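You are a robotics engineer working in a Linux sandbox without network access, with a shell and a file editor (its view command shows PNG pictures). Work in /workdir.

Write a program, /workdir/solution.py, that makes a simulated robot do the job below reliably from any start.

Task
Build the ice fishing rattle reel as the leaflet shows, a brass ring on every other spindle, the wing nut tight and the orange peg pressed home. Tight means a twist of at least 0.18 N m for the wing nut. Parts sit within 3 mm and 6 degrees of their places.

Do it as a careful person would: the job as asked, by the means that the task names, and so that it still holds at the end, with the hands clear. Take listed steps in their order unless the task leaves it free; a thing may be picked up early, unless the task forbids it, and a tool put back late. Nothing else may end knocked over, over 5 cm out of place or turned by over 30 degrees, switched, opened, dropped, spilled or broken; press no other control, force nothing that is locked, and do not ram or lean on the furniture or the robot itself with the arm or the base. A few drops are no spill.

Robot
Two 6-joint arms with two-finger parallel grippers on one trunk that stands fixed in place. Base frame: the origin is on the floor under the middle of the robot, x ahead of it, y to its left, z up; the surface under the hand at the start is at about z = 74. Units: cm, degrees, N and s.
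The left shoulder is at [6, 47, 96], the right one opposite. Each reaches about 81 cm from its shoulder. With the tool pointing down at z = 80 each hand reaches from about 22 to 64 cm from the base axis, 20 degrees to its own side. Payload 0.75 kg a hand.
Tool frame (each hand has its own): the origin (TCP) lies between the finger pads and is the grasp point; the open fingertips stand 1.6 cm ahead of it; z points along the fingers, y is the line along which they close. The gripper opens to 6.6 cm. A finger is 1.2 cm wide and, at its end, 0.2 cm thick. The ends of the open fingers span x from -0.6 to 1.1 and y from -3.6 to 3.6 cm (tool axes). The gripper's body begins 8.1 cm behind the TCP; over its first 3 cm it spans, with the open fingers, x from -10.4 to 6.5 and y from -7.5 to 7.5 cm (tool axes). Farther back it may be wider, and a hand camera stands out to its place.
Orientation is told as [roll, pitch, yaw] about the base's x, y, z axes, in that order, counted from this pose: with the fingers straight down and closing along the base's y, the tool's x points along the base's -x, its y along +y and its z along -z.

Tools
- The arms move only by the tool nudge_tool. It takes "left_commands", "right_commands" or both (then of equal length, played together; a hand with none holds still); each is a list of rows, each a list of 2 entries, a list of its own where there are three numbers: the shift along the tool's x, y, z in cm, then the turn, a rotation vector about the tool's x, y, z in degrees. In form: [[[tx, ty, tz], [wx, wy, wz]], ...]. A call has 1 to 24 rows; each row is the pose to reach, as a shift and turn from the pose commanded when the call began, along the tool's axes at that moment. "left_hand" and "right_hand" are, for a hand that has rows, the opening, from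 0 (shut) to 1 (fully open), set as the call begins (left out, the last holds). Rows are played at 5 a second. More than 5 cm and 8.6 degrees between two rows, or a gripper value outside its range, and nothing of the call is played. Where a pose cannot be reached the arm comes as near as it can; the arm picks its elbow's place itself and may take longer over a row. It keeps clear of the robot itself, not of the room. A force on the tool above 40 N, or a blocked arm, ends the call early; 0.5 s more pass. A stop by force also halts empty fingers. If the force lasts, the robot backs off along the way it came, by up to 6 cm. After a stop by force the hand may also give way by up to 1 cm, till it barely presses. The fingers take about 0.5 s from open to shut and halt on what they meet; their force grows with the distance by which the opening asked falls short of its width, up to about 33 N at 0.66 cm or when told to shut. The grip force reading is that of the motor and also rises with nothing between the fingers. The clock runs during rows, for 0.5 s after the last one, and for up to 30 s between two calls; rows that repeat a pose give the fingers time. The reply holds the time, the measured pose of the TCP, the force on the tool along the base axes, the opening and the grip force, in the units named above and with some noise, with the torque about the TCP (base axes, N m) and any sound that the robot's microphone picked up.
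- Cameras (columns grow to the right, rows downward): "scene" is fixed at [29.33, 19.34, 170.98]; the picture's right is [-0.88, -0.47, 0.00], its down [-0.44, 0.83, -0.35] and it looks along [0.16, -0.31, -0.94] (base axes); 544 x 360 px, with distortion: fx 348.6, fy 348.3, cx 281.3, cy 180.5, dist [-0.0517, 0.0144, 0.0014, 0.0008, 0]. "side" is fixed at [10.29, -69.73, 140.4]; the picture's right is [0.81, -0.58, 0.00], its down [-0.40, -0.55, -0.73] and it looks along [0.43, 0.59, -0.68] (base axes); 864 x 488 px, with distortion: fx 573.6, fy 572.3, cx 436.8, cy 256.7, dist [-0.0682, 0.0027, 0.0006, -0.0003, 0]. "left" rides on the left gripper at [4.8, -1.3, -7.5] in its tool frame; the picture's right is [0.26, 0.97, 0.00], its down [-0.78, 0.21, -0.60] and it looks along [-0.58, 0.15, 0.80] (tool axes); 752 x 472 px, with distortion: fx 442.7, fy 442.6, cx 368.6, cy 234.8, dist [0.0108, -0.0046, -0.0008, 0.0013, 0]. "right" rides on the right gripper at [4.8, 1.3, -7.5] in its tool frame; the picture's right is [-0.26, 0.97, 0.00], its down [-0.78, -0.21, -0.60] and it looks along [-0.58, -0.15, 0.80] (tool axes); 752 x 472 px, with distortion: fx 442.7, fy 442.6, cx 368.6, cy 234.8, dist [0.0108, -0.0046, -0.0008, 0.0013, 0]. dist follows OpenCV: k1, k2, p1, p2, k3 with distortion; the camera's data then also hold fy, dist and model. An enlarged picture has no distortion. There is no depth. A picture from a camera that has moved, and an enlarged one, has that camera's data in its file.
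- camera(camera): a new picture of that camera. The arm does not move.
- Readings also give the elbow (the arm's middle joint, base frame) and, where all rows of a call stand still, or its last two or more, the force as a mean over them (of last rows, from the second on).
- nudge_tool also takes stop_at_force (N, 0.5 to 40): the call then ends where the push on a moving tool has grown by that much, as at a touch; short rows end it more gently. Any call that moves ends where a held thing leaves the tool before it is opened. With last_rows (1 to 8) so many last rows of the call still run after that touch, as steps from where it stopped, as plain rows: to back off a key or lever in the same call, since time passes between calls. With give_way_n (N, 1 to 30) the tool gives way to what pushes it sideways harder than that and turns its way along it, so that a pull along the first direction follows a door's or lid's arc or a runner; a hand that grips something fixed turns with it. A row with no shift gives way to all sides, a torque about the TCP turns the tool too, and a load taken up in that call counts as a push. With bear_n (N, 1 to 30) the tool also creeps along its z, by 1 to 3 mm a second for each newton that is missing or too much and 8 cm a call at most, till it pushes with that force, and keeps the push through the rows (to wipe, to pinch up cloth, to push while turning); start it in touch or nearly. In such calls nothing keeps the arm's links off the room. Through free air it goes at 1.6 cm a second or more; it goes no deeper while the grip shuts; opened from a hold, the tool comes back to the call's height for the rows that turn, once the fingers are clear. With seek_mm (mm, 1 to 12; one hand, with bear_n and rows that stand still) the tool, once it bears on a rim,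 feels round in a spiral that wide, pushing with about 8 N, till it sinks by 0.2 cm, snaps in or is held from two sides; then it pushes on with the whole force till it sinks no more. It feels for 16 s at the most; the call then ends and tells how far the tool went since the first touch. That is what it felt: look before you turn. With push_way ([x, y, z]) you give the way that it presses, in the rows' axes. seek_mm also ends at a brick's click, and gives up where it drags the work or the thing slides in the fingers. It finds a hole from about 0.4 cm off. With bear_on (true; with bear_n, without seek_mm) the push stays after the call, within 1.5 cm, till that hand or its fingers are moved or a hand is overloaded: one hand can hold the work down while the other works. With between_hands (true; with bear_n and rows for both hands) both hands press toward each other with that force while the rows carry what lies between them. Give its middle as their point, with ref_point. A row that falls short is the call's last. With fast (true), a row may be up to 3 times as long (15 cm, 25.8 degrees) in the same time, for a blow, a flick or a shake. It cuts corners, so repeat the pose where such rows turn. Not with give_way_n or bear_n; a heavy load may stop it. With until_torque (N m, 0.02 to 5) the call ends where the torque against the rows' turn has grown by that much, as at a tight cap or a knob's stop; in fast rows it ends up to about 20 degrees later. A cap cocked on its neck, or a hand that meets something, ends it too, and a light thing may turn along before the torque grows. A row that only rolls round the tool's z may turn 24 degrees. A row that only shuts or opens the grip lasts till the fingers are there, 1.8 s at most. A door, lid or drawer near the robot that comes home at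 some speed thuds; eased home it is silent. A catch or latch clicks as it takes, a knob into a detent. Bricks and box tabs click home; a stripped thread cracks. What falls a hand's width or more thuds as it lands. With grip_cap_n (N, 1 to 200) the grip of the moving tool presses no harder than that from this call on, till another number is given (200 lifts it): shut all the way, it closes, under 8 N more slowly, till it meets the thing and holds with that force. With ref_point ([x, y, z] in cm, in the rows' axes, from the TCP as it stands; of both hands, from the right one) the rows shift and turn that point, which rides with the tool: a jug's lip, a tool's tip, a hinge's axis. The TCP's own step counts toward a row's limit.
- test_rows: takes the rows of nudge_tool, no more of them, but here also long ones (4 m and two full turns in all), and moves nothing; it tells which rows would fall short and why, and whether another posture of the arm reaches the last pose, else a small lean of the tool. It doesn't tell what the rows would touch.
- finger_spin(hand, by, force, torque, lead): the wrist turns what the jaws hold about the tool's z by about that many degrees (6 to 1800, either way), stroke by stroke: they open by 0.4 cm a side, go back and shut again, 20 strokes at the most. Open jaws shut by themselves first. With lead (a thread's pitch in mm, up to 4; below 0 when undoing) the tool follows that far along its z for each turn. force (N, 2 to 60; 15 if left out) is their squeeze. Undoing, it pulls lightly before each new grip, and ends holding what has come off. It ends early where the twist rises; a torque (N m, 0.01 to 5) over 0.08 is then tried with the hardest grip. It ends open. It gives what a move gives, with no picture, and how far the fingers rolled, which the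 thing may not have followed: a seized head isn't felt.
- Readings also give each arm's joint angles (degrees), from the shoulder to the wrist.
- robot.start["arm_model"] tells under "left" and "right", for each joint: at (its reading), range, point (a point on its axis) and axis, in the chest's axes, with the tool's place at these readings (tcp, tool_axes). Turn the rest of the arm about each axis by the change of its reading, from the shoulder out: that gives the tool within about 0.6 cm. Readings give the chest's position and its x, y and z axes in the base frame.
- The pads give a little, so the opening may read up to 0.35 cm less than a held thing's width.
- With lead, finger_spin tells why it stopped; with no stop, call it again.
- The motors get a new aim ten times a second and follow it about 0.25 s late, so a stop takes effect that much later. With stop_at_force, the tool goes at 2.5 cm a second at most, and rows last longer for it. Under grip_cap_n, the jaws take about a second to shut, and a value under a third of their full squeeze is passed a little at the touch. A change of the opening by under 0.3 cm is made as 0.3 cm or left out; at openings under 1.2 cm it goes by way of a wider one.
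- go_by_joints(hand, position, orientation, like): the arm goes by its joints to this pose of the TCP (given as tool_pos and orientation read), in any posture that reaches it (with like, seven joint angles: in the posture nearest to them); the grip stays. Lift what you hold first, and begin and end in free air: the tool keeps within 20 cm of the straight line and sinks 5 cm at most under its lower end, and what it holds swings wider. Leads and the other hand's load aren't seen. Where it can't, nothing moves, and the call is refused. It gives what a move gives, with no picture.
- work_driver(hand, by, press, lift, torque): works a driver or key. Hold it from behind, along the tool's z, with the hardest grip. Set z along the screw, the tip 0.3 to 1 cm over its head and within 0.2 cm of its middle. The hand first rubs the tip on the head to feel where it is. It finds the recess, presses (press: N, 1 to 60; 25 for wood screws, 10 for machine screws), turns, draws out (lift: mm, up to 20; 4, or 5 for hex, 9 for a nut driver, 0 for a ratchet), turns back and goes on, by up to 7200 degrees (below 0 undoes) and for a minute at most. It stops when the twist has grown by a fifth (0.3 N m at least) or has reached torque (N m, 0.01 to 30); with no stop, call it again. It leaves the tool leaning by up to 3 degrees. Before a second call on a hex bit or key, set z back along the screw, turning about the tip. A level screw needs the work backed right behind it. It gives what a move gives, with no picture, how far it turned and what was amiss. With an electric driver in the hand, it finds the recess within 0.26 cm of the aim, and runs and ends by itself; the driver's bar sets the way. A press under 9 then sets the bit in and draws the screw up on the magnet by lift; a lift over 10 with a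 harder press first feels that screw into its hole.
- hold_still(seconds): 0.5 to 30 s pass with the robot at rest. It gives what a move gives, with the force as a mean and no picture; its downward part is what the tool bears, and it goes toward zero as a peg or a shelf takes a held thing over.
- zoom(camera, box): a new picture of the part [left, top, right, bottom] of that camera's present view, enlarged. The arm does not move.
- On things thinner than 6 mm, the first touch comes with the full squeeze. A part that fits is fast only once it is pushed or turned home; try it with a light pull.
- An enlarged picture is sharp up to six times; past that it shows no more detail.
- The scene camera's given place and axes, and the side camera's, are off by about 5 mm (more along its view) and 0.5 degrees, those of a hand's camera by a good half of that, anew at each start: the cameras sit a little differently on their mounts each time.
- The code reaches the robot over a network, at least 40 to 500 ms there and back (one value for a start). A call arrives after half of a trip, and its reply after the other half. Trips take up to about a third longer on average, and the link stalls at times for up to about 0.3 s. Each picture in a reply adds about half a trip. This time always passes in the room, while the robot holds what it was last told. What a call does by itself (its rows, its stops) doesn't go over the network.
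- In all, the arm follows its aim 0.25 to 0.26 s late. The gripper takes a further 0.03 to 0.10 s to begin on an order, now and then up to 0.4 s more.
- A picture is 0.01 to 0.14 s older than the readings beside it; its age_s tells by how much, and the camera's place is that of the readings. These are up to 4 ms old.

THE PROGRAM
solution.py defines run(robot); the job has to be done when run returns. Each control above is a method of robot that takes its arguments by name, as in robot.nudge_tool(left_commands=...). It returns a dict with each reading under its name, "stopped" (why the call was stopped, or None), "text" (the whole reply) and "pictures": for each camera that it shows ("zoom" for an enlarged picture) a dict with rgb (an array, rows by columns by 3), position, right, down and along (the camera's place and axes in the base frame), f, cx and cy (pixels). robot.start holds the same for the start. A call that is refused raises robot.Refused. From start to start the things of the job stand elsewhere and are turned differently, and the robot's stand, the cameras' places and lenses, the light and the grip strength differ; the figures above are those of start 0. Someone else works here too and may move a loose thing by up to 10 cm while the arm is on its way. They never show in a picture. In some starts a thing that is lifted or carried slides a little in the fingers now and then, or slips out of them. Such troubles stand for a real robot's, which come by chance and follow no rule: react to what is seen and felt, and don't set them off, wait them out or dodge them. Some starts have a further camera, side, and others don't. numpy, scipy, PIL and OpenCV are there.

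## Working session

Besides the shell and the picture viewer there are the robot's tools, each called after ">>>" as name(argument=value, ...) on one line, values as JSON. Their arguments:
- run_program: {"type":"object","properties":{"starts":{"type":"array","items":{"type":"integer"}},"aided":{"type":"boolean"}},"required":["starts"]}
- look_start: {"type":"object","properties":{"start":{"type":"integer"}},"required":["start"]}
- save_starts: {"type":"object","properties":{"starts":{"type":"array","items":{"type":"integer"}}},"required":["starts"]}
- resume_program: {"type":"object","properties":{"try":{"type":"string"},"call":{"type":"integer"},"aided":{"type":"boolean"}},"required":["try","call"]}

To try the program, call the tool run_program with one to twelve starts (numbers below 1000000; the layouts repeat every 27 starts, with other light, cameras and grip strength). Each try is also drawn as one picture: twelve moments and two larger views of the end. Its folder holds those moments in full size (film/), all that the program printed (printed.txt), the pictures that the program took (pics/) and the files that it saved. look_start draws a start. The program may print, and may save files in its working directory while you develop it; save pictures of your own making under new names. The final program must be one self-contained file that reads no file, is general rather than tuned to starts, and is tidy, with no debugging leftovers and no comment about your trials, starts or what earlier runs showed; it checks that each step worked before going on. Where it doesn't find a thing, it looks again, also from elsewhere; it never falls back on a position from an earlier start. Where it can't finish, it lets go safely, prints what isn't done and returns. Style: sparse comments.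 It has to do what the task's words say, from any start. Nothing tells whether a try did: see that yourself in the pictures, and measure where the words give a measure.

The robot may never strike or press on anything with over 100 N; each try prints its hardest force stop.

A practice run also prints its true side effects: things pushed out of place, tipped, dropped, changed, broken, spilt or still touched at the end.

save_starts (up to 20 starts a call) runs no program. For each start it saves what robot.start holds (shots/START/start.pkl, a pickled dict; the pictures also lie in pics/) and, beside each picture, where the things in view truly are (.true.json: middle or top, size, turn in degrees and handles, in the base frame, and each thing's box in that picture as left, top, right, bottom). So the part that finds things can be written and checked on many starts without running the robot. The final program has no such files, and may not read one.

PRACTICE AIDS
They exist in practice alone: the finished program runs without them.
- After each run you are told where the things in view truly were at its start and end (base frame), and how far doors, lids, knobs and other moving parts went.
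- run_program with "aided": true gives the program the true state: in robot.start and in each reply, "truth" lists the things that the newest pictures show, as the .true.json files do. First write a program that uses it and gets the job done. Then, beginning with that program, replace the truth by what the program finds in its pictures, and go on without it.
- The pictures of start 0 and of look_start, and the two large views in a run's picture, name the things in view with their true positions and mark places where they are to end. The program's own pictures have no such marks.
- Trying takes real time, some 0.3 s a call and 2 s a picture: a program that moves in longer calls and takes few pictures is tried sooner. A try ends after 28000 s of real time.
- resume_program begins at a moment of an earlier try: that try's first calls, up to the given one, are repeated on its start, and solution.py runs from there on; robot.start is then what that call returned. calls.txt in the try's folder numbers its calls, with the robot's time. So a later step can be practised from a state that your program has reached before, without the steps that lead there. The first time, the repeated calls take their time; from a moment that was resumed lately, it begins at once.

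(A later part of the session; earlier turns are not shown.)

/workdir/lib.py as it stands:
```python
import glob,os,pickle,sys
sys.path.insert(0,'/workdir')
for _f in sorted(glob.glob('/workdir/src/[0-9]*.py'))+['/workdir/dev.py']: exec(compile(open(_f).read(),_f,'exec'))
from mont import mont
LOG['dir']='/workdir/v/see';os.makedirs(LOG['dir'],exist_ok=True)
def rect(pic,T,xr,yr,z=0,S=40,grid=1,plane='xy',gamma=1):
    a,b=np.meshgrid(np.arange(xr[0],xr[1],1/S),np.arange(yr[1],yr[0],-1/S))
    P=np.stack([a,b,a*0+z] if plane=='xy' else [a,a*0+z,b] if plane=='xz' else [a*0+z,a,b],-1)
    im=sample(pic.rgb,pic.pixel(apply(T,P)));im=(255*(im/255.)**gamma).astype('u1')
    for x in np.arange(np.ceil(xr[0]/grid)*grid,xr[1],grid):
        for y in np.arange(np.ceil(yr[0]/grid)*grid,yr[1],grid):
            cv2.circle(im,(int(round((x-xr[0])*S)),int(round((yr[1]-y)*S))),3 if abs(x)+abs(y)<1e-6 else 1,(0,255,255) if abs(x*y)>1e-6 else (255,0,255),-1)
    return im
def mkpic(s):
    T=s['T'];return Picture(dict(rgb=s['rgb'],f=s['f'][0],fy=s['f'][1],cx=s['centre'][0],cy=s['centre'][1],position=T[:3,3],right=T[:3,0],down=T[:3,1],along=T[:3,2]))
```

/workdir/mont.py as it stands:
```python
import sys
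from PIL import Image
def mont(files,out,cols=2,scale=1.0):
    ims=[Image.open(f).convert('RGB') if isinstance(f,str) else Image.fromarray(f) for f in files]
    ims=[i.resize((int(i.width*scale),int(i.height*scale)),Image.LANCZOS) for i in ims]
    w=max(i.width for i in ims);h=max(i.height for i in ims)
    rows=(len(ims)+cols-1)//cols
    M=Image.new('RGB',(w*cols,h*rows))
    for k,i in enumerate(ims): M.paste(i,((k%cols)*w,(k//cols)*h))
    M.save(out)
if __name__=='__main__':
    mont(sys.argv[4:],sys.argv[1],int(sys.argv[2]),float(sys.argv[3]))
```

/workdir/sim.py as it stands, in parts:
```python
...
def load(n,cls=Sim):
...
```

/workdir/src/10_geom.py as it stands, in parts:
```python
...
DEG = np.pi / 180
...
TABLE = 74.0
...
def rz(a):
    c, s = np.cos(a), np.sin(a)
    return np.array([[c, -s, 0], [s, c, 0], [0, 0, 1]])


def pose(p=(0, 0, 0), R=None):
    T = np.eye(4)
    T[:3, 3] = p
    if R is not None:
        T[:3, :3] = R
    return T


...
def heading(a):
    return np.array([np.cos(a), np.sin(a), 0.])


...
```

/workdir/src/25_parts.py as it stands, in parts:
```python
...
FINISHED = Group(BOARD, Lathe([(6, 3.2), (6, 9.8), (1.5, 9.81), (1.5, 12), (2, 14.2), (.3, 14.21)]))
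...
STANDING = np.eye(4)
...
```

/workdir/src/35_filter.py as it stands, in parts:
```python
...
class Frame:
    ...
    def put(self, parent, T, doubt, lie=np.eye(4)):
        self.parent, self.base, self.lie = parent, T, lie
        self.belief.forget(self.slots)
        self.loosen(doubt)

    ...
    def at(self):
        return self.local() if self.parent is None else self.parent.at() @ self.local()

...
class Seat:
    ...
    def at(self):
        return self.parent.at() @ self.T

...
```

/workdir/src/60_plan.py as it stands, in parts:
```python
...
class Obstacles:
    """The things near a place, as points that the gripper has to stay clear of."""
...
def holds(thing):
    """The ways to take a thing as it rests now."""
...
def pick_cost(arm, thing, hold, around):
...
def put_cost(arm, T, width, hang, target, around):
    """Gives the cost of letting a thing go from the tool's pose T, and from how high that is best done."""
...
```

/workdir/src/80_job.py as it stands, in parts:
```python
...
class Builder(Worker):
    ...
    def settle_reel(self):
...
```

```bash
cd /workdir && cat src/80_job.py; cat dev.py exp.py sim.py
```

```text
# ---------------------------------------------------------------- the job

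THREAD_START, NUT_SEAT, PITCH = 12.85, 12.1, .125
TIGHT = .37

# The leaflet's steps; the seat is on the reel arm or on its first disc, the cage.
Step = collections.namedtuple('Step', 'name on_cage seats entry drops')
STEPS = [Step('spacer', False, [at_height(2)], 11, [0, 1, 2, 3]),
         Step('disc', False, [at_height(3.2)], 9.8, [.1, .6, 1.2]),
         Step('sleeve', False, [at_height(5.6)], 7.4, [.1, 1, 2]),
         Step('spindle', True, [pose(hole + .1 * UP) for hole in HOLES], .9, [0]),
         Step('ring', True, [pose(hole + UP) for hole in HOLES[::2]], 4.6, [.3, 1, 2, 3]),
         Step('disc', True, [at_height(5.6)], 4.2, [0]),
         Step('washer', False, [at_height(11.2)], 1.8, [.7]),
         Step('collar', False, [at_height(11.6)], 1.4, [.7]),
         Step('wing nut', False, [at_height(THREAD_START)], .15, [0]),
         Step('peg', False, [pose((TAIL, 0, .6))], 1.4, [0])]


class Builder(Worker):
    def __init__(self, robot):
        super().__init__(robot)
        self.fitted = []

    def build(self):
        for arm in self.arms:
            self.find_fingers(arm, arm.first)
            self.park(arm)
        self.survey()
        self.persist(self.calibrate)
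        self.persist(self.settle_reel)
        for step in STEPS:
            self.do(step)
        self.use(None)

    def do(self, step):
        seats = list(step.seats)
        while seats:
            self.persist(self.mount, step, seats)
        if step.name == 'wing nut':
            self.persist(self.screw_down, self.fitted[-1])

    def persist(self, action, *arguments):
        for _ in range(6):
            try:
                missing = [t.name for t in self.things if t.lost()]
                if missing:
                    raise Trouble('not found: ' + ', '.join(missing))
                return action(*arguments)
            except Trouble as trouble:
                print(f'{trouble.args[0]}; looking again')
                self.recover(*trouble.args[1:])
        raise Trouble('too many attempts have failed')

    def recover(self, suspect=None):
        """Empties the hand and finds out where everything is."""
        arm = self.busy
        if arm and arm.load and arm.width > .5:
            self.put_aside(arm)
        elif arm:
            if arm.load:
                arm.load.lose()
            arm.load = None
            arm.grip(min(arm.width + 1.5, FULL_OPENING))
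        before = suspect and suspect.place()
        self.survey()
        if suspect and suspect.parent in (self.rack, self.tray) and np.linalg.norm(suspect.place() - before) < 1:
            if not self.inspect(self.nearest_arm(before), before, 22, [suspect, suspect.parent], turn=.7)[0]:
                suspect.lose()
                self.survey()

    def put_aside(self, arm):
        part = arm.load
        arm.glide(aloft(arm.at(), part.kind.grip + .5), 1, free=False)
        spot = [T for _, T in spots(self, part, self.base.at())][self.arms.index(arm)]
        self.travel(arm, pose(spot[:3, 3] + 3 * UP, rz(bearing(spot[:3, 3] - arm.shoulder) - bearing(arm.tip() - arm.shoulder))
                              @ arm.at()[:3, :3]) @ pose(-arm.at()[:3, :3].T @ (part.place() - arm.at()[:3, 3])))
        arm.glide(shifted(arm.at(), (TABLE + .1 - apply(part.at(), part.shape.skin)[:, 2].min()) * UP), .5, free=False)
        self.release(arm, None, np.eye(4), np.zeros(6))

    def calibrate(self):
        """Each arm looks at the reel arm from two sides, which tells how its joints err."""
        for arm in sorted(self.arms, key=lambda arm: arm is self.nearest_arm(self.base.place())):
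            for turn, tilt in ((.8, 0), (-.8, 25)):
                if not self.inspect(arm, apply(self.base.at(), [4, 0, 4]), 28, [self.base], turn, tilt * DEG)[0]:
                    raise Trouble('the reel arm is not where it was')

    def choose_site(self):
        """Where to build the reel, and the loose parts that are in the way there."""
        small = [t for t in self.loose() if t not in (self.base, self.rack, self.tray)]
        for cost, site in sites(self):
            stays = np.abs(offset(site, self.base.at())).max() < .01
            if stays or plan(self, self.base, Target(site, period=2 * np.pi), but=small):
                ghost = [(FINISHED, site)]
                gap = {t: gaps(apply(t.at(), t.shape.skin), FINISHED, site).min() for t in small}
                TRACE('note', 'SITE', site[:2, 3], round(yaw_of(site) / DEG), 'from', self.base.place()[:2], round(yaw_of(self.base.at()) / DEG), 'cost %.1f' % cost)
                return site, stays, [t for t in small if (gap[t] < 1.2 and not stays) or gap[t] < 12
                                     and easiest_pick(self, t, ghost) > easiest_pick(self, t) + 2.5]
        raise Trouble('there is no room to build the reel')

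    def settle_reel(self):
        site, stays, in_the_way = self.choose_site()
        for part in in_the_way:
            self.shift(part, site)
        if not stays:
            way = plan(self, self.base, Target(site, period=2 * np.pi))
            if not way:
                raise Trouble('the reel arm cannot be moved')
            self.carry_reel(site, way)
            if not self.inspect(way.arm, apply(self.base.at(), [4, 0, 4]), 28, [self.base])[0]:
                raise Trouble('the reel arm is not where it was put')

    def marks(self, seat):
        """The things by which a seat is found."""
        discs = [t for t in self.fitted if t.name == 'disc']
        spindles = [t for t in self.fitted if t.name == 'spindle' and np.linalg.norm((t.place() - seat.place())[:2]) < 1]
        return [self.base] if np.linalg.norm(seat.local()[:2, 3]) > 10 else discs[-1:] + (spindles or [self.base])

    def mount(self, step, seats):
        """Puts one part of this step on one of its free seats."""
        host = self.cage if step.on_cage else self.base
        part, k, way = self.choose(step, host, seats)
        if not way or way.cost > 7 and not any(t is part for t, _, _ in self.tried):
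            self.shift(part, self.base.at())
            part, k, way = self.choose(step, host, seats)
        if not way:
            raise Trouble(f'there is no way to put the {step.name} on')
        arm, seat = way.arm, Seat(host, seats[k] @ pose(R=rz(way.turn)))
        TRACE('note', 'MOUNT', LOG['plan'], level=1)
        marks = self.marks(seat)
        self.pick(part, way)
        if step.name == 'wing nut':
            self.start_nut(arm, seat, marks)
        else:
            self.enter(arm, seat, step.entry, min(step.entry - way.drop + .05, .85), marks)
        if step.name == 'peg':
            self.press(arm, 14)
        elif step.entry - way.drop > 1:
            if step.entry - way.drop > 2.5:
                self.lower(arm, seat, way.drop + 1.4, .8, free=False)
            self.lower(arm, seat, way.drop, .4, free=False)
        self.release(arm, host, seat.local(), spread(.04, .3, 1.5, 3 if part.period else 0))
        self.jostle()
        self.confirm(arm, part, seat, marks)
        if step.name == 'peg' and not arm.snapped:
            self.push_home(part)
        self.fitted.append(part)
        self.cage = self.cage or (part if step.name == 'disc' else None)
        del seats[k]

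    def choose(self, step, host, seats):
        """The part, the seat and the plan to go on with."""
        free = [t for t in self.parts[step.name] if t not in self.fitted]
        arm = self.nearest_arm(free[0].place())
        goals = [host.at() @ T for T in seats]
        free.sort(key=lambda t: np.linalg.norm(t.place() - (self.base.place() if t.parent is not self.rack else arm.shoulder)))
        order = np.argsort([-np.linalg.norm(T[:3, 3] - arm.shoulder) for T in goals])
        best = free[0], order[0], None
        for part, k in list(itertools.product(free, order[:2]))[:6]:
            way = plan(self, part, Target(goals[k], STANDING, part.period if step.on_cage else 0, step.entry, step.drops))
            if way and (not best[2] or way.cost < best[2].cost):
                best = part, k, way
                TRACE('keep')
            if best[2] and best[2].cost < 3:
                break
        TRACE('kept')
        return best

    def confirm(self, arm, part, seat, marks):
        for turn, tilt in ((0, 20), (.9, 30), (-.9, 30)):
            if self.inspect(arm, seat.place() + UP, 20, [part, *marks], turn, tilt * DEG)[0]:
                miss = offset(seat.at(), part.at())
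                TRACE('note', '  seated', part.name, miss[:3], miss[3:] / DEG, level=1)
                if miss[2] < (1. if part.name == 'peg' else .22) and np.linalg.norm(miss[3:5]) < 5 * DEG:
                    return
                raise Trouble(f'the {part.name} is not down on its seat')
        part.lose()
        raise Trouble(f'the {part.name} is not on its seat')

    def start_nut(self, arm, seat, marks):
        """Sets the nut on the axle's tip so lightly that the thread takes it."""
        for _ in range(5):
            self.hover(arm, seat, .15, marks)
            bias = self.line_up(arm, seat, .7)
            self.lower(arm, seat, -.2, .3, bias, free=False)
            self.jostle()
            self.look_in_hand(arm, marks)
            miss = arm.load.place() - seat.place()
            TRACE('note', '  nut start', miss, level=1)
            if np.linalg.norm(miss[:2]) < .1 and miss[2] < .15:
                seat.T = upright(0, 0, THREAD_START, yaw_of(inv(self.base.at()) @ arm.load.at()))
                return
            self.lower(arm, seat, 1.6, .5, free=False)
        raise Trouble('the wing nut did not take the thread')

    def press(self, arm, most):
        """Pushes down, harder and harder, till something snaps home."""
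        arm.snapped, q = False, arm.aimed()
        for force in np.arange(3, most + 1, 1.5):
            stopped = arm.play([q + arm.springs(-force * UP)] * 3)
            TRACE('note', '  press', force, arm.reply[arm.side + '_wrist_force'][2], arm.snapped, level=1)
            if stopped or arm.snapped or arm.reply[arm.side + '_wrist_force'][2] > 35:
                break
        if not stopped:
            arm.play([q + arm.springs(-force / 2 * UP)] * 2)

    def push_home(self, peg):
        """Presses on the peg's head with the shut fingers."""
        arm, head = self.nearest_arm(peg.place()), apply(peg.at(), PEG.high * UP)
        around, radial = Obstacles(self, head, [peg]), bearing(head - arm.shoulder)
        pushes = [pose(head + .5 * np.sin(t) * UP - facing(radial + a, t) @ FINGERTIP, facing(radial + a, t))
                  for t in TILTS[:6] for a in np.arange(-6, 7) * SPIN]
        T = min(pushes, key=lambda T: strain(arm, T, aloft(T)) + around.cost(T, 0) + 9 * (1 + T[2, 2]))
        self.use(arm)
        self.travel(arm, shifted(T, 2 * UP), opening=0)
        arm.glide(shifted(T, -.2 * UP), .4, free=False)
        self.press(arm, 24)
        arm.glide(shifted(T, 3 * UP), .8, free=False)

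    def watch_nut(self, arm, nut):
        """Gives the nut's height on the axle."""
        disc = [t for t in self.fitted if t.name == 'disc'][-1]
        self.base.loosen(spread(.25, 0, 0, 2))
        self.cage.loosen(spread(0, 0, .1, 6))
        nut.loosen(spread(.02, .12, 1, 10))
        if not (np.linalg.norm(arm.tip() - nut.place()) < 3 and all(self.see(arm, nut, disc))):
            if not any(all(self.inspect(arm, nut.place(), 18, [nut, disc], turn)) for turn in (0, .9)):
                raise Trouble('the wing nut is not where it was')
        TRACE('note', '  nut at', nut.local()[:3, 3], 'base', self.base.place()[:2], level=1)
        return nut.local()[2, 3]

    def grip_nut(self, arm, nut, bias, force):
        """Takes the nut from above between its wings and leans on it, so that the reel cannot turn along."""
        goal = apply(self.base.at(), (nut.local()[2, 3] + .35) * UP)
        for _ in range(4):
            q = arm.joints(pose(goal + bias + 1.6 * UP, facing(yaw_of(nut.at()), 0)))
            q[5] = wrap(q[5] + 75 * DEG, np.pi) - 75 * DEG
            above = shifted(arm.at(q), UP)
            if np.linalg.norm(arm.tip() - goal) > 2.5:
                self.travel(arm, shifted(above, 2 * UP), opening=5.6)
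            high = arm.joints(above)
            arm.follow([np.r_[high[:5], arm.q[5]], high] + arm.line(above, arm.at(q), .4), opening=5.6)
            miss = apply(arm.at(), 1.6 * UP) - goal
            bias -= .5 * miss
            TRACE('note', '    land', miss, level=1.2)
            if abs(miss[2]) < .3 and np.linalg.norm(miss[:2]) < .35:
                break
        q, push = arm.aimed(), arm.springs(-force * UP)
        arm.play([q] * 4 + [q + push / 2, q + push], 0)
        if not 1.25 < arm.width < 1.85:
            raise Trouble('the fingers did not close on the wing nut')
        return push

    def tighten(self, arm):
        """Turns in small steps till the wrist reads a safe margin over the twist that is asked for."""
        twists = [0.] * 6
        while arm.q[5] < 140 * DEG and len(twists) < 36:
            if arm.roll(6 * DEG, 2 * DEG):
                return False
            twists.append(arm.reply[arm.side + '_ft_torque'][2])
            if min(twists[-2:]) > TIGHT or min(twists[-6:]) > .28:
                TRACE('note', '  tight', twists[6:], level=1)
                return True
        TRACE('note', '  not tight', twists[6:], level=1)
        return False

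    def screw_down(self, nut):
        arm, bias, seated = self.nearest_arm(nut.place()), np.zeros(3), False
        if np.linalg.norm((nut.place() - arm.shoulder)[:2]) > 57.5:
            raise Trouble('the reel stands too far away for turning the nut')
        self.use(arm)
        for stroke in range(30):
            if stroke % 3 == 0 or seated:
                seated &= self.watch_nut(arm, nut) < NUT_SEAT + .25
            push, start = self.grip_nut(arm, nut, bias, 10 if seated else 8), arm.q[5]
            tight = seated and self.tighten(arm)
            if seated:
                arm.roll(-2 * DEG, 2 * DEG)
            else:
                seated = bool(arm.roll(100 * DEG - start, 12 * DEG, until_torque=.14))
            turn = arm.q[5] - start
            TRACE('note', '  stroke', stroke, round(turn / DEG), arm.width, arm.reply[arm.side + '_ft_torque'][2], seated, level=1.2)
            height = max(NUT_SEAT, nut.local()[2, 3] - PITCH * turn / (2 * np.pi))
            nut.put(self.base, upright(0, 0, height, yaw_of(nut.local()) - turn + 25 * DEG * seated),
                    spread(.02, .1, 1, 20 if seated else 6))
            if arm.aim is not None:
                arm.play([arm.aimed() - push / 2, arm.aimed() - push])
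            if seated or stroke % 3 == 2:
                arm.grip(5.6, rows=2)
            if tight and self.watch_nut(arm, nut) < NUT_SEAT + .2:
                return
        raise Trouble('the wing nut did not come tight')


# ---- dev hooks
import pickle, time, os, sys, json, glob
np.set_printoptions(precision=2, suppress=True, linewidth=200)
LOG = {'move': [], 'seen': [], 'n': 0, 'verbose': 1, 'save': 1}
def draw(pic, shape, T, im=None, cover=None, col=(0, 255, 255)):
    im = pic.rgb.copy() if im is None else im
    P, D = pic.outline(shape, T, cover or Group())
    for u, v in np.round(pic.pixel(apply(T, P))).astype(int): im[v:v + 2, u:u + 2] = col
    return im
def TRACE(kind, *a, **k):
    if kind == 'move':
        arm, q0, path, aim, way, free, stopped = a
        LOG['move'].append(dict(side=arm.side, t=arm.reply['t'], q0=q0, goal=path[-1], n=len(path), aim=aim, way=way, free=free, q=arm.q, trim=arm.trim.copy()))
        if LOG['verbose'] > 1.5: print('   move', arm.side, arm.reply['t'], len(path), 'short', (path[-1] - arm.q) / DEG, 'miss', apply(arm.at(path[-1]), FINGERTIP) - apply(arm.at(), FINGERTIP))
    elif kind == 'sight':
        thing, pic, camera, cover, ok, found, shape = a
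        cands = LOG.pop('cands', [])
        share, odd, miss = next(((c[1], c[2], c[3]) for c in cands if found and c[0] is found[1]), (0, 0, np.zeros(6)))
        T = found[1] if ok else inv(camera.at()) @ thing.at()
        hand = isinstance(camera.parent, Arm)
        if hand and not hasattr(pic, 'n'):
            LOG['n'] += 1; pic.n = LOG['n']; pic.im = pic.rgb.copy()
        if not ok or share < .65 or odd > 12: LOG['odd'] = True
        if LOG['verbose'] and thing.name != 'fingers' and (not ok or share < .62 or odd > 15 or LOG['verbose'] > 1.2): print(f'  [{getattr(pic, "n", "-")}] {"seen" if ok else "MISS"} {thing.name} share {share:.2f} odd {odd:.1f}', *([miss[:3], miss[3:] / DEG] if ok else []))
        if LOG['save'] and hand:
            draw(pic, shape, T, pic.im, cover, (0, 255, 255) if ok else (255, 0, 0))
            cv2.putText(pic.im, str(pic.n), (5, 22), 0, .7, (255, 255, 0), 2)
            cv2.imwrite(f'{LOG.get("dir", ".")}/see{pic.n:03d}.jpg', pic.im[..., ::-1], [cv2.IMWRITE_JPEG_QUALITY, 85])
        if ok and hand:
            arm = camera.parent
            LOG['seen'].append(dict(n=pic.n, side=arm.side, q=arm.q, name=thing.name, slot=thing.slots[0], T=T, info=found[2], held=thing.parent is arm, mount=arm.mount, miss=miss, share=share, odd=odd))
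    elif kind == 'cand':
        LOG['cands'] = LOG.get('cands', [])[-8:] + [(a[2], a[4], a[5], a[6])]
        if LOG['verbose'] > 2: print('     cand', a[0].name, a[4:], a[2][:3, 3])
    elif kind == 'planned':
        t, p = a
        LOG['plan'] = f'{t.name} ({t.place()[0]:.0f},{t.place()[1]:.0f}) ' + (f'{p.arm.side[0]} tilt {np.arccos(-p.hold.T[2, 2]) / DEG * np.sign(-p.hold.T[2, 0] or 1):.0f} w {p.hold.width} drop {p.drop} cost {p.cost:.1f}' if p.arm else 'NONE')
        if LOG['verbose'] > 1.1: print('PLAN', LOG['plan'])
    elif kind == 'keep': LOG['kept'] = LOG['plan']
    elif kind == 'kept': LOG['plan'] = LOG.pop('kept', None)
    elif kind == 'reply':
        r = a[0].reply; heard = [l.strip() for l in r['text'].split('\n') if 'heard' in l]
        LOG['t'] = r['t']
        if heard or (r['stopped'] and 'torque grew' not in r['stopped']): print('   t', r['t'], *heard, (r['stopped'] or '')[:110])
    elif kind == 'stock':
        LOG['stock'] = LOG.get('stock', 0) + 1
        if LOG['save']:
            draw_all(*a, f'over{LOG["stock"]}.jpg'); v = a[1]
            pickle.dump(dict(png=cv2.imencode('.png', v.rgb)[1], T=v.T, f=v.f, centre=v.centre), open(f'over{LOG["stock"]}.pkl', 'wb'))
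        print('STOCK lost:', [t.name for t in a[0].things if t.lost()])
    elif kind == 'note' and LOG['verbose'] >= k.get('level', 0):
        print(*a)
def truth(n):
    names = {}
    for f in glob.glob(f'/workdir/shots/{n}/pics/*.true.json'):
        for t in json.load(open(f))['things']: names[(t['name'], tuple(t['centre']))] = t
    return list(names.values())
def draw_all(b, pic, cam, name):
    im = pic.rgb.copy(); back = inv(cam.at())
    for t in b.things:
        if not t.lost():
            P, D = pic.outline(t.shape, back @ t.at(), Group())
            for u, v in np.round(pic.pixel(apply(back @ t.at(), P))).astype(int): im[v, u] = (0, 255, 255)
            if t.parent is None: cv2.putText(im, t.name, tuple((pic.pixel(apply(back, t.place())) + 12).astype(int).tolist()), 0, .7, (255, 255, 0), 2)
    for u, v in np.round(pic.pixel(apply(back @ b.leaflet.at(), LEAFLET.points))).astype(int):
        if u >= 0 and v >= 0: im[v:v + 3, u:u + 3] = (255, 0, 255)
    if name: cv2.imwrite(name, im[..., ::-1])
    return im
class Counting:
    def __init__(s, robot, n=0): s.r, s.start, s.Refused, s.n = robot, robot.start, robot.Refused, n
    def __getattr__(s, name):
        f = getattr(s.r, name)
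        def g(**k):
            s.n += 1
            return f(**k)
        return g
import io
def freeze(obj):
    class P(pickle.Pickler):
        def persistent_id(s, o):
            if isinstance(o, (Counting, Fake)): return ('robot', 0)
            if isinstance(o, type) and globals().get(o.__name__) is o: return ('g', o.__name__)
            if isinstance(o, Kind) and o.name in KINDS: return ('kind', o.name)
            if isinstance(o, Picture): return ('pic', cv2.imencode('.png', o.rgb)[1].tobytes(), o.f, o.centre, o.dist, o.T)
            if isinstance(o, (Lathe, Block, Group)):
                for k, v in globals().items():
                    if v is o: return ('g', k)
    f = io.BytesIO(); P(f).dump(obj)
    return f.getvalue()
class Fake:
    def __init__(s, start=None): s.start = start
def thaw(data, robot=None):
    class U(pickle.Unpickler):
        def persistent_load(s, p):
            if p[0] == 'pic':
                T = p[5]
                return Picture(dict(rgb=cv2.imdecode(np.frombuffer(p[1], 'u1'), 1), f=p[2][0], fy=p[2][1], cx=p[3][0], cy=p[3][1], dist=p[4], position=T[:3, 3], right=T[:3, 0], down=T[:3, 1], along=T[:3, 2]))
            return (robot or Fake()) if p[0] == 'robot' else globals()[p[1]] if p[0] == 'g' else KINDS[p[1]]
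    return U(io.BytesIO(data)).load()
def checkpoint(obj, robot, name):
    open(f'ck_{name}.pkl', 'wb').write(freeze((robot.n, LOG['n'], obj)))
    print('CK', name, robot.n)
def restore(path, robot):
    robot.n, LOG['n'], obj = thaw(open(path, 'rb').read(), robot)
    return obj
plain_read = Bench.read
def read_and_keep(self, picture, camera, things):
    firsts = [a.first for a in self.arms]; replies = [a.reply for a in self.arms]
    for a in self.arms: a.first = None; a.reply = {k: v for k, v in a.reply.items() if k != 'pictures'}
    data = freeze((self, picture, camera, things)) if LOG['save'] else None
    for a, f, r in zip(self.arms, firsts, replies): a.first, a.reply = f, r
    LOG['odd'] = False
    out = plain_read(self, picture, camera, things)
    if data and (LOG['odd'] or LOG['save'] > 1): open(f'pre{picture.n:03d}.pkl', 'wb').write(data)
    return out
Bench.read = read_and_keep
def run(robot):
    robot=Counting(robot);b=Worker(robot);LOG['save']=0
    for a in b.arms:
        b.find_fingers(a,a.first);b.park(a)
    pic=overview(robot);b.take_stock(pic)
    pickle.dump(dict(rgb=pic.rgb,T=pic.T,f=pic.f,centre=pic.centre),open('survey.pkl','wb'))
    draw_all(b,pic,'over.jpg')
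    print([t.name for t in b.things if t.lost()])
from c1 import *
LOG['save']=0;LOG['verbose']=0
class Sim(Builder):
    def pick(s,t,way): s.tried.append((t,way.arm,(t.at()@way.hold.T)[:3,:3]));s.busy=way.arm;t.put(way.arm,inv(way.hold.T),np.zeros(6));way.arm.load=t;s.costs.append(f'{t.name[:3]}{way.arm.side[0].upper()}{way.cost:.0f}'+('b' if way.hold.width==BOSS else ''))
    def set_down(s,arm,goal,lie): arm.load.put(None,goal,np.zeros(6),lie);arm.load=None;s.costs[-1]+='*'
    def carry_reel(s,site,way): s.pick(s.base,way);s.set_down(way.arm,site,STANDING)
    def release(s,arm,parent,T,doubt,lie=STANDING): arm.load.put(parent,T,doubt,lie);arm.load=None;arm.snapped=True
    def inspect(s,*a,**k): return [True]*5
    def enter(s,*a): pass
    start_nut=press=confirm=screw_down=enter
    def lower(s,*a,**k): pass
    def persist(s,f,*a): return f(*a)
def load(n,cls=Sim):
    b=cls(Fake(pickle.load(open(f'shots/{n%27}/start.pkl','rb'))))
    if not os.path.exists(f'over/p{n}.pkl'):
        pic=ld(n);b.scene.put(None,pic.T,spread(.5,1,.5,.5));cam=Seat(b.scene,np.eye(4))
        b.leaflet,b.edge=Seat(b.scene,inv(pic.T)@find_leaflet(pic)),find_edge(pic)
        for a in b.arms: a.q=a.joints(pose([26,52*a.sign,102],facing(0,0)))
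        b.locate_lost(pic,cam)
        pickle.dump((b.leaflet.at(),b.edge,[(t.base,t.lying()) for t in b.things]),open(f'over/p{n}.pkl','wb'))
    L,b.edge,Ts=pickle.load(open(f'over/p{n}.pkl','rb'));b.leaflet=Seat(b.scene,inv(b.scene.at())@L)
    for t,(T,ly) in zip(b.things,Ts): t.put(t.parent,T,np.zeros(6),t.kind.lies[0] if ly else STANDING)
    return b
if __name__=='__main__':
  for n in [int(a) for a in sys.argv[1:]]:
    b=load(n);b.costs=[];t0=time.time();print(n%27,end=' ')
    try:
        b.settle_reel()
        for st in STEPS: b.do(st)
    except Trouble as e: b.costs.append('TROUBLE '+e.args[0])
    print('    ',np.round(reaches(b,b.base.place())),*b.costs,'t %.0f'%(time.time()-t0),flush=True)
```

```bash
cd /workdir && cat c1.py && cat > p1.py <<'EOF'
from sim import *
for n in [int(a) for a in sys.argv[1:]]:
    b=load(n);b.costs=[]
    b.settle_reel()
    peg=b.parts['peg'][0]
    site=b.base.at()
    tgt=Target(site@STEPS[-1].seats[0],STANDING,0,1.4,[0])
    there=Obstacles(b,tgt.T[:3,3],[t for t in b.things if t not in (b.rack,b.tray)],[(FINISHED,site)])
    out=[]
    for arm in b.arms:
        res=[]
        for i,h in enumerate(holds(peg)):
            for turn in np.arange(24)*SPIN:
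                T=tgt.T@pose(R=rz(turn))@h.T
                res.append((put_cost(arm,T,h.width,2.4,tgt,there)[0],i,round(turn/DEG)))
        best={}
        for c,i,t in sorted(res):
            if c<np.inf: best.setdefault(i,round(c,1))
        print(n%27,arm.side,'tail',tgt.T[:2,3].round(),'d',np.round(np.linalg.norm((tgt.T[:3,3]-arm.shoulder)[:2])),dict(sorted(best.items())))
EOF
timeout 500 python p1.py 27 28 29 30 31 32 33 34
```

```text
from lib import *
def ld(n):
    s=pickle.load(open(f'over/{n}.pkl','rb'));T=s['T']
    return Picture(dict(rgb=s['rgb'],f=s['f'][0],cx=s['centre'][0],cy=s['centre'][1],position=T[:3,3],right=T[:3,0],down=T[:3,1],along=T[:3,2]))
NS=sorted(int(f[5:-4]) for f in glob.glob('over/*.pkl'))
if __name__=='__main__':
  stats={};crops=[]
  for n in NS:
    pic=ld(n);L=np.log(cv2.GaussianBlur(pic.rgb,(0,0),.8).astype('f4')+6)
    tab=np.median(L[200:650,300:1100].reshape(-1,3),0);c=L-tab
    small=cv2.resize(pic.rgb,None,fx=.125,fy=.125,interpolation=cv2.INTER_AREA)
    bg=np.log(cv2.resize(cv2.medianBlur(small,31),tuple(pic.size)).astype('f4')+6)
    F=np.dstack([c[...,0]-c[...,1],c[...,0]-c[...,2],(L-bg).mean(2)])
    print(n,np.exp(tab)-6,pic.T[:3,3],round(pic.floor(),2))
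    for t in truth(n%27):
        nm=t['name'].split()[1];cc=np.array(t['centre']);a=t['yaw']*DEG
        if nm=='arm': cc=cc-5.85*heading(a);nm='reel arm'
        T=inv(pic.T)@upright(cc[0],cc[1],t['foot_top_z'][0],a);sh=KINDS[nm].shape
        S=np.diag(spread(.8,.02,.1,2)**2);r=pic.search(sh,[T],Group(),20)
        if not r: continue
        T2,info,share=pic.fit(sh,r[0][1],T,S,Group())
        r_={'spacer':.8,'sleeve':.9,'ring':1,'disc':3,'reel arm':3,'washer':.9,'collar':.8,'spindle':.3}[nm];z={'reel arm':2,'disc':1,'spindle':3}.get(nm) or sh.high
        uv=pic.pixel(apply(T2,[r_*heading(a)+z*UP for a in np.arange(12)*np.pi/6]))
        stats.setdefault(nm,[]).append(np.r_[np.median(sample(F,uv[None])[0],0),share,np.linalg.norm(offset(T,T2)[:2])])
  for k,v in stats.items(): print(k,len(v),'mean',np.mean(v,0),'min',np.min(v,0),'max',np.max(v,0))Traceback (most recent call last):
  File "/workdir/p1.py", line 1, in <module>
    from sim import *
  File "/workdir/sim.py", line 1, in <module>
    from c1 import *
  File "/workdir/c1.py", line 5, in <module>
    NS=sorted(int(f[5:-4]) for f in glob.glob('over/*.pkl'))
  File "/workdir/c1.py", line 5, in <genexpr>
    NS=sorted(int(f[5:-4]) for f in glob.glob('over/*.pkl'))
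              ~~~^^^^^^^^^
ValueError: invalid literal for int() with base 10: 'p287'
```

```bash
cd /workdir && sed -i "s#glob.glob('over/\*.pkl')#glob.glob('over/[0-9]*.pkl')#" c1.py && cat lib.py && timeout 500 python p1.py 27 28 29 30 31 32 33 34
```

```text
import glob,os,pickle,sys
sys.path.insert(0,'/workdir')
for _f in sorted(glob.glob('/workdir/src/[0-9]*.py'))+['/workdir/dev.py']: exec(compile(open(_f).read(),_f,'exec'))
from mont import mont
LOG['dir']='/workdir/v/see';os.makedirs(LOG['dir'],exist_ok=True)
def rect(pic,T,xr,yr,z=0,S=40,grid=1,plane='xy',gamma=1):
    a,b=np.meshgrid(np.arange(xr[0],xr[1],1/S),np.arange(yr[1],yr[0],-1/S))
    P=np.stack([a,b,a*0+z] if plane=='xy' else [a,a*0+z,b] if plane=='xz' else [a*0+z,a,b],-1)
    im=sample(pic.rgb,pic.pixel(apply(T,P)));im=(255*(im/255.)**gamma).astype('u1')
    for x in np.arange(np.ceil(xr[0]/grid)*grid,xr[1],grid):
        for y in np.arange(np.ceil(yr[0]/grid)*grid,yr[1],grid):
            cv2.circle(im,(int(round((x-xr[0])*S)),int(round((yr[1]-y)*S))),3 if abs(x)+abs(y)<1e-6 else 1,(0,255,255) if abs(x*y)>1e-6 else (255,0,255),-1)
    return im
def mkpic(s):
    T=s['T'];return Picture(dict(rgb=s['rgb'],f=s['f'][0],fy=s['f'][1],cx=s['centre'][0],cy=s['centre'][1],position=T[:3,3],right=T[:3,0],down=T[:3,1],along=T[:3,2]))
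SITE [32.  6.] -37 from [47.46 -3.86] -82 cost 3.8
SHIFT sleeve (34,9) l tilt 10 w 2.6 drop 0 cost 0.3 to [46. 38.]
0 left tail [44. -3.] d 63.0 {1: np.float64(2.9), 2: np.float64(2.9), 3: np.float64(3.5), 4: np.float64(4.4), 8: np.float64(2.7), 9: np.float64(2.8), 10: np.float64(4.9)}
0 right tail [44. -3.] d 58.0 {0: np.float64(0.2), 1: np.float64(0.5), 2: np.float64(0.8), 3: np.float64(1.0), 4: np.float64(1.4), 7: np.float64(0.4), 8: np.float64(0.4), 9: np.float64(0.6), 10: np.float64(2.2)}
SITE [33.64  5.  ] -43 from [36.91 13.33] -88 cost 2.0
1 left tail [44. -5.] d 65.0 {}
1 right tail [44. -5.] d 57.0 {0: np.float64(0.3), 1: np.float64(0.5), 2: np.float64(0.8), 3: np.float64(1.0), 4: np.float64(1.4), 7: np.float64(0.3), 8: np.float64(0.4), 9: np.float64(0.6), 10: np.float64(2.3)}
SITE [41.82 -8.  ] 103 from [55.17 -5.06] 133 cost 2.7
SHIFT peg (32,-3) r tilt -90 w 1.6 drop 0 cost 0.8 to [ 47.82 -42.  ]
2 left tail [39.  6.] d 52.0 {0: np.float64(0.4), 1: np.float64(0.6), 2: np.float64(0.8), 3: np.float64(0.9), 4: np.float64(1.2), 7: np.float64(0.2), 8: np.float64(0.3), 9: np.float64(0.4), 10: np.float64(2.0)}
2 right tail [39.  6.] d 63.0 {0: np.float64(0.4), 1: np.float64(0.4), 2: np.float64(0.8), 3: np.float64(0.9), 4: np.float64(1.5), 7: np.float64(0.6), 8: np.float64(0.5), 9: np.float64(0.6), 10: np.float64(2.3)}
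SITE [33.82  5.  ] -87 from [35.4  13.67] -87 cost 1.7
3 left tail [ 35. -10.] d 64.0 {1: np.float64(2.3), 2: np.float64(2.3), 3: np.float64(2.8), 4: np.float64(3.9), 7: np.float64(3.9), 8: np.float64(2.3), 9: np.float64(2.3), 10: np.float64(4.1)}
3 right tail [ 35. -10.] d 47.0 {0: np.float64(0.5), 1: np.float64(0.7), 2: np.float64(0.8), 3: np.float64(0.9), 4: np.float64(1.4), 7: np.float64(0.1), 8: np.float64(0.2), 9: np.float64(0.5), 10: np.float64(2.2)}
SITE [39.  6.] -168 from [56.36 20.61] -123 cost 6.2
SHIFT ring (32,4) l tilt 10 w 2.3 drop 0 cost 0.3 to [44. 26.]
SHIFT ring (37,2) r tilt 10 w 2.3 drop 0 cost 0.3 to [ 40. -22.]
4 left tail [25.  3.] d 48.0 {0: np.float64(0.5), 1: np.float64(0.7), 2: np.float64(0.7), 3: np.float64(0.9), 4: np.float64(1.1), 7: np.float64(0.1), 8: np.float64(0.2), 9: np.float64(0.3), 10: np.float64(2.0)}
4 right tail [25.  3.] d 53.0 {0: np.float64(0.4), 1: np.float64(0.6), 2: np.float64(0.7), 3: np.float64(1.0), 4: np.float64(1.3), 7: np.float64(0.2), 8: np.float64(0.3), 9: np.float64(0.4), 10: np.float64(2.1)}
SITE [31.45 12.  ] -28 from [45.56 13.31] -43 cost 3.4
5 left tail [45.  5.] d 57.0 {0: np.float64(0.4), 1: np.float64(0.5), 2: np.float64(0.8), 3: np.float64(1.1), 4: np.float64(2.0), 7: np.float64(0.4), 8: np.float64(0.4), 9: np.float64(0.5), 10: np.float64(2.5)}
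5 right tail [45.  5.] d 65.0 {0: np.float64(0.1), 1: np.float64(0.3), 2: np.float64(0.7), 3: np.float64(1.1), 4: np.float64(1.9), 7: np.float64(0.6), 8: np.float64(0.6), 9: np.float64(1.1), 10: np.float64(3.9)}
SITE [38.07  8.34] -94 from [38.07  8.34] -94 cost 1.2
6 left tail [37. -6.] d 62.0 {0: np.float64(1.0), 1: np.float64(0.6), 2: np.float64(1.0), 3: np.float64(1.2), 4: np.float64(2.1), 7: np.float64(0.8), 8: np.float64(0.6), 9: np.float64(0.8), 10: np.float64(2.6)}
6 right tail [37. -6.] d 51.0 {0: np.float64(0.3), 1: np.float64(0.6), 2: np.float64(0.8), 3: np.float64(0.8), 4: np.float64(1.3), 7: np.float64(0.2), 8: np.float64(0.3), 9: np.float64(0.5), 10: np.float64(2.2)}
SITE [36.  5.] -66 from [44.85 17.  ] -66 cost 1.9
7 left tail [42. -9.] d 66.0 {}
7 right tail [42. -9.] d 53.0 {0: np.float64(0.4), 1: np.float64(0.6), 2: np.float64(0.7), 3: np.float64(1.1), 4: np.float64(1.7), 7: np.float64(0.2), 8: np.float64(0.3), 9: np.float64(0.4), 10: np.float64(2.1)}
```

```bash
cd /workdir && cat > p2.py <<'EOF'
from sim import *
b=load(29)
peg=b.parts['peg'][0]
for t in b.things:
    if t is not peg: t.put(None,pose((0,0,0)),np.zeros(6))
arm=b.arms[1]
for d in (30,38,45,52,58):
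  for a in (0,30,60,90,120,150,180):
    p=arm.shoulder+d*heading(.6);p[2]=TABLE
    peg.put(None,pose(p,rz(.6+np.pi+a*DEG)),np.zeros(6),peg.kind.lies[0])
    ar=Obstacles(b,p,[peg])
    print(d,a,' '.join('%5.1f'%pick_cost(arm,peg,h,ar) for h in holds(peg)))
EOF
python p2.py; timeout 300 python sim.py 27 28 29 30
```

```text
30 0   inf   inf   inf   inf   inf   inf   inf   inf   inf   inf   inf   inf   inf   0.5
30 30   inf   inf   inf   inf   inf   inf   1.2   inf   inf   inf   inf   inf   inf   0.5
30 60   inf   inf   2.0   0.7   0.7   0.6   0.9   inf   inf   2.4   1.4   1.2   0.9   0.6
30 90   inf   inf   1.5   0.2   0.2   0.3   0.7   inf   2.5   0.9   0.8   0.8   0.7   0.7
30 120   inf   inf   1.4   0.1   0.1   0.2   0.6   inf   2.6   1.1   0.8   0.8   0.8   0.9
30 150   inf   inf   1.3   0.0   0.1   0.1   0.5   inf   inf   3.7   3.3   2.8   2.2   1.2
30 180   inf   inf   1.3   0.0   0.0   0.1   0.5   inf   inf   inf   inf   inf   inf   inf
38 0   inf   inf   inf   inf   inf   inf   inf   inf   inf   inf   inf   inf   inf   0.5
38 30   inf   inf   3.6   1.4   2.4   2.6   1.2   inf   inf   3.5   1.9   2.7   2.3   0.5
38 60   inf   inf   1.8   0.4   0.4   0.4   0.9   inf   2.4   1.1   0.9   0.7   0.6   0.6
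38 90   inf   inf   1.5   0.2   0.2   0.3   0.7   inf   2.1   0.8   0.7   0.7   0.6   0.7
38 120   inf   inf   1.4   0.1   0.1   0.2   0.6   inf   2.0   0.8   0.7   0.7   0.8   0.9
38 150   inf   inf   2.6   0.0   0.1   0.1   0.5   inf   inf   2.1   2.0   1.8   1.5   1.2
38 180   inf   inf   inf   0.3   0.0   0.1   0.5   inf   inf   inf   inf   inf   inf   inf
45 0   inf   inf   inf   inf   inf   inf   inf   inf   inf   inf   inf   inf   2.2   0.5
45 30   inf   inf   2.3   1.2   1.7   1.0   1.2   inf   3.8   1.6   1.6   1.7   0.6   0.5
45 60   inf   inf   1.7   0.4   0.4   0.4   0.9   inf   2.2   0.9   0.7   0.6   0.5   0.6
45 90   inf   inf   1.5   0.2   0.2   0.3   0.7   inf   2.0   0.7   0.6   0.6   0.6   0.7
45 120   inf   inf   2.1   0.1   0.1   0.2   0.6   inf   4.8   1.2   0.7   0.7   0.7   0.9
45 150   inf   inf   inf   inf   0.1   0.1   0.5   inf   inf   inf   inf   1.2   1.1   1.2
45 180   inf   inf   inf   inf   1.4   0.1   0.5   inf   inf   inf   inf   inf   inf   inf
52 0   inf   inf   inf   inf   inf   inf   inf   inf   inf   inf   inf   inf   0.2   0.5
52 30   inf   inf   2.1   1.0   0.7   0.7   1.2   inf   2.8   1.2   1.1   0.4   0.2   0.5
52 60   inf   inf   1.7   0.4   0.4   0.4   0.9   inf   2.1   0.7   0.6   0.4   0.4   0.6
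52 90   inf   inf   2.0   0.3   0.2   0.3   0.7   inf   3.1   1.0   0.6   0.5   0.5   0.7
52 120   inf   inf   inf   inf   inf   1.4   0.6   inf   inf   inf   inf   inf   1.4   0.9
52 150   inf   inf   inf   inf   inf   inf   0.5   inf   inf   inf   inf   inf   inf   1.2
52 180   inf   inf   inf   inf   inf   inf   0.5   inf   inf   inf   inf   inf   inf   inf
58 0   inf   inf   inf   inf   inf   inf   inf   inf   inf   inf   inf   0.6   0.1   inf
58 30   inf   inf   2.0   0.6   0.6   0.7   inf   inf   2.5   0.9   0.4   0.2   0.2   inf
58 60   inf   inf   1.8   0.4   0.4   0.5   inf   inf   2.1   0.6   0.4   0.4   0.4   inf
58 90   inf   inf   inf   inf   inf   inf   inf   inf   inf   inf   inf   inf   inf   inf
58 120   inf   inf   inf   inf   inf   inf   inf   inf   inf   inf   inf   inf   inf   inf
58 150   inf   inf   inf   inf   inf   inf   inf   inf   inf   inf   inf   inf   inf   inf
58 180   inf   inf   inf   inf   inf   inf   inf   inf   inf   inf   inf   inf   inf   inf
0 SITE [32.  6.] -37 from [47.46 -3.86] -82 cost 3.8
SHIFT sleeve (34,9) l tilt 10 w 2.6 drop 0 cost 0.3 to [46. 38.]
     [49. 59.] sleL0* reeR0* spaL2 disL1 sleL0 spiR1 spiR1 spiR0 spiR0 spiR0 spiR0 rinR1 rinR3 rinR1 disL1 wasR3 colR3 winR0 pegR1 t 16
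1 SITE [33.64  5.  ] -43 from [36.91 13.33] -88 cost 2.0
     [50. 59.] reeL0* spaL1 disL1 sleL0 spiR2 spiR1 spiR1 spiR0 spiR0 spiR0 rinL1 rinR2 rinR1 disL0 wasL2 colL3 winR0 TROUBLE the peg cannot be reached t 24
2 SITE [41.82 -8.  ] 103 from [55.17 -5.06] 133 cost 2.7
SHIFT peg (32,-3) r tilt -90 w 1.6 drop 0 cost 0.8 to [ 47.82 -42.  ]
SHIFT peg (50,-42) r tilt -90 w 1.6 drop 0 cost 0.8 to [ 47.82 -42.  ]
     [66. 53.] pegR1* reeR0* spaL1 disL1 sleR0 spiR0 spiR0 spiR0 spiR0 spiR0 spiR0 rinL1 rinR1 rinR1 disL1 wasR3 colR3 winL1 pegR1* TROUBLE there is no way to put the peg on t 29
3 SITE [33.82  5.  ] -87 from [35.4  13.67] -87 cost 1.7
     [50. 59.] reeL0* spaL1 disL1 sleL0 spiR1 spiR1 spiR0 spiR0 spiR0 spiR0 rinL1 rinR2 rinR1 disL0 wasL2 colL3 winR0 pegR1 t 22
```

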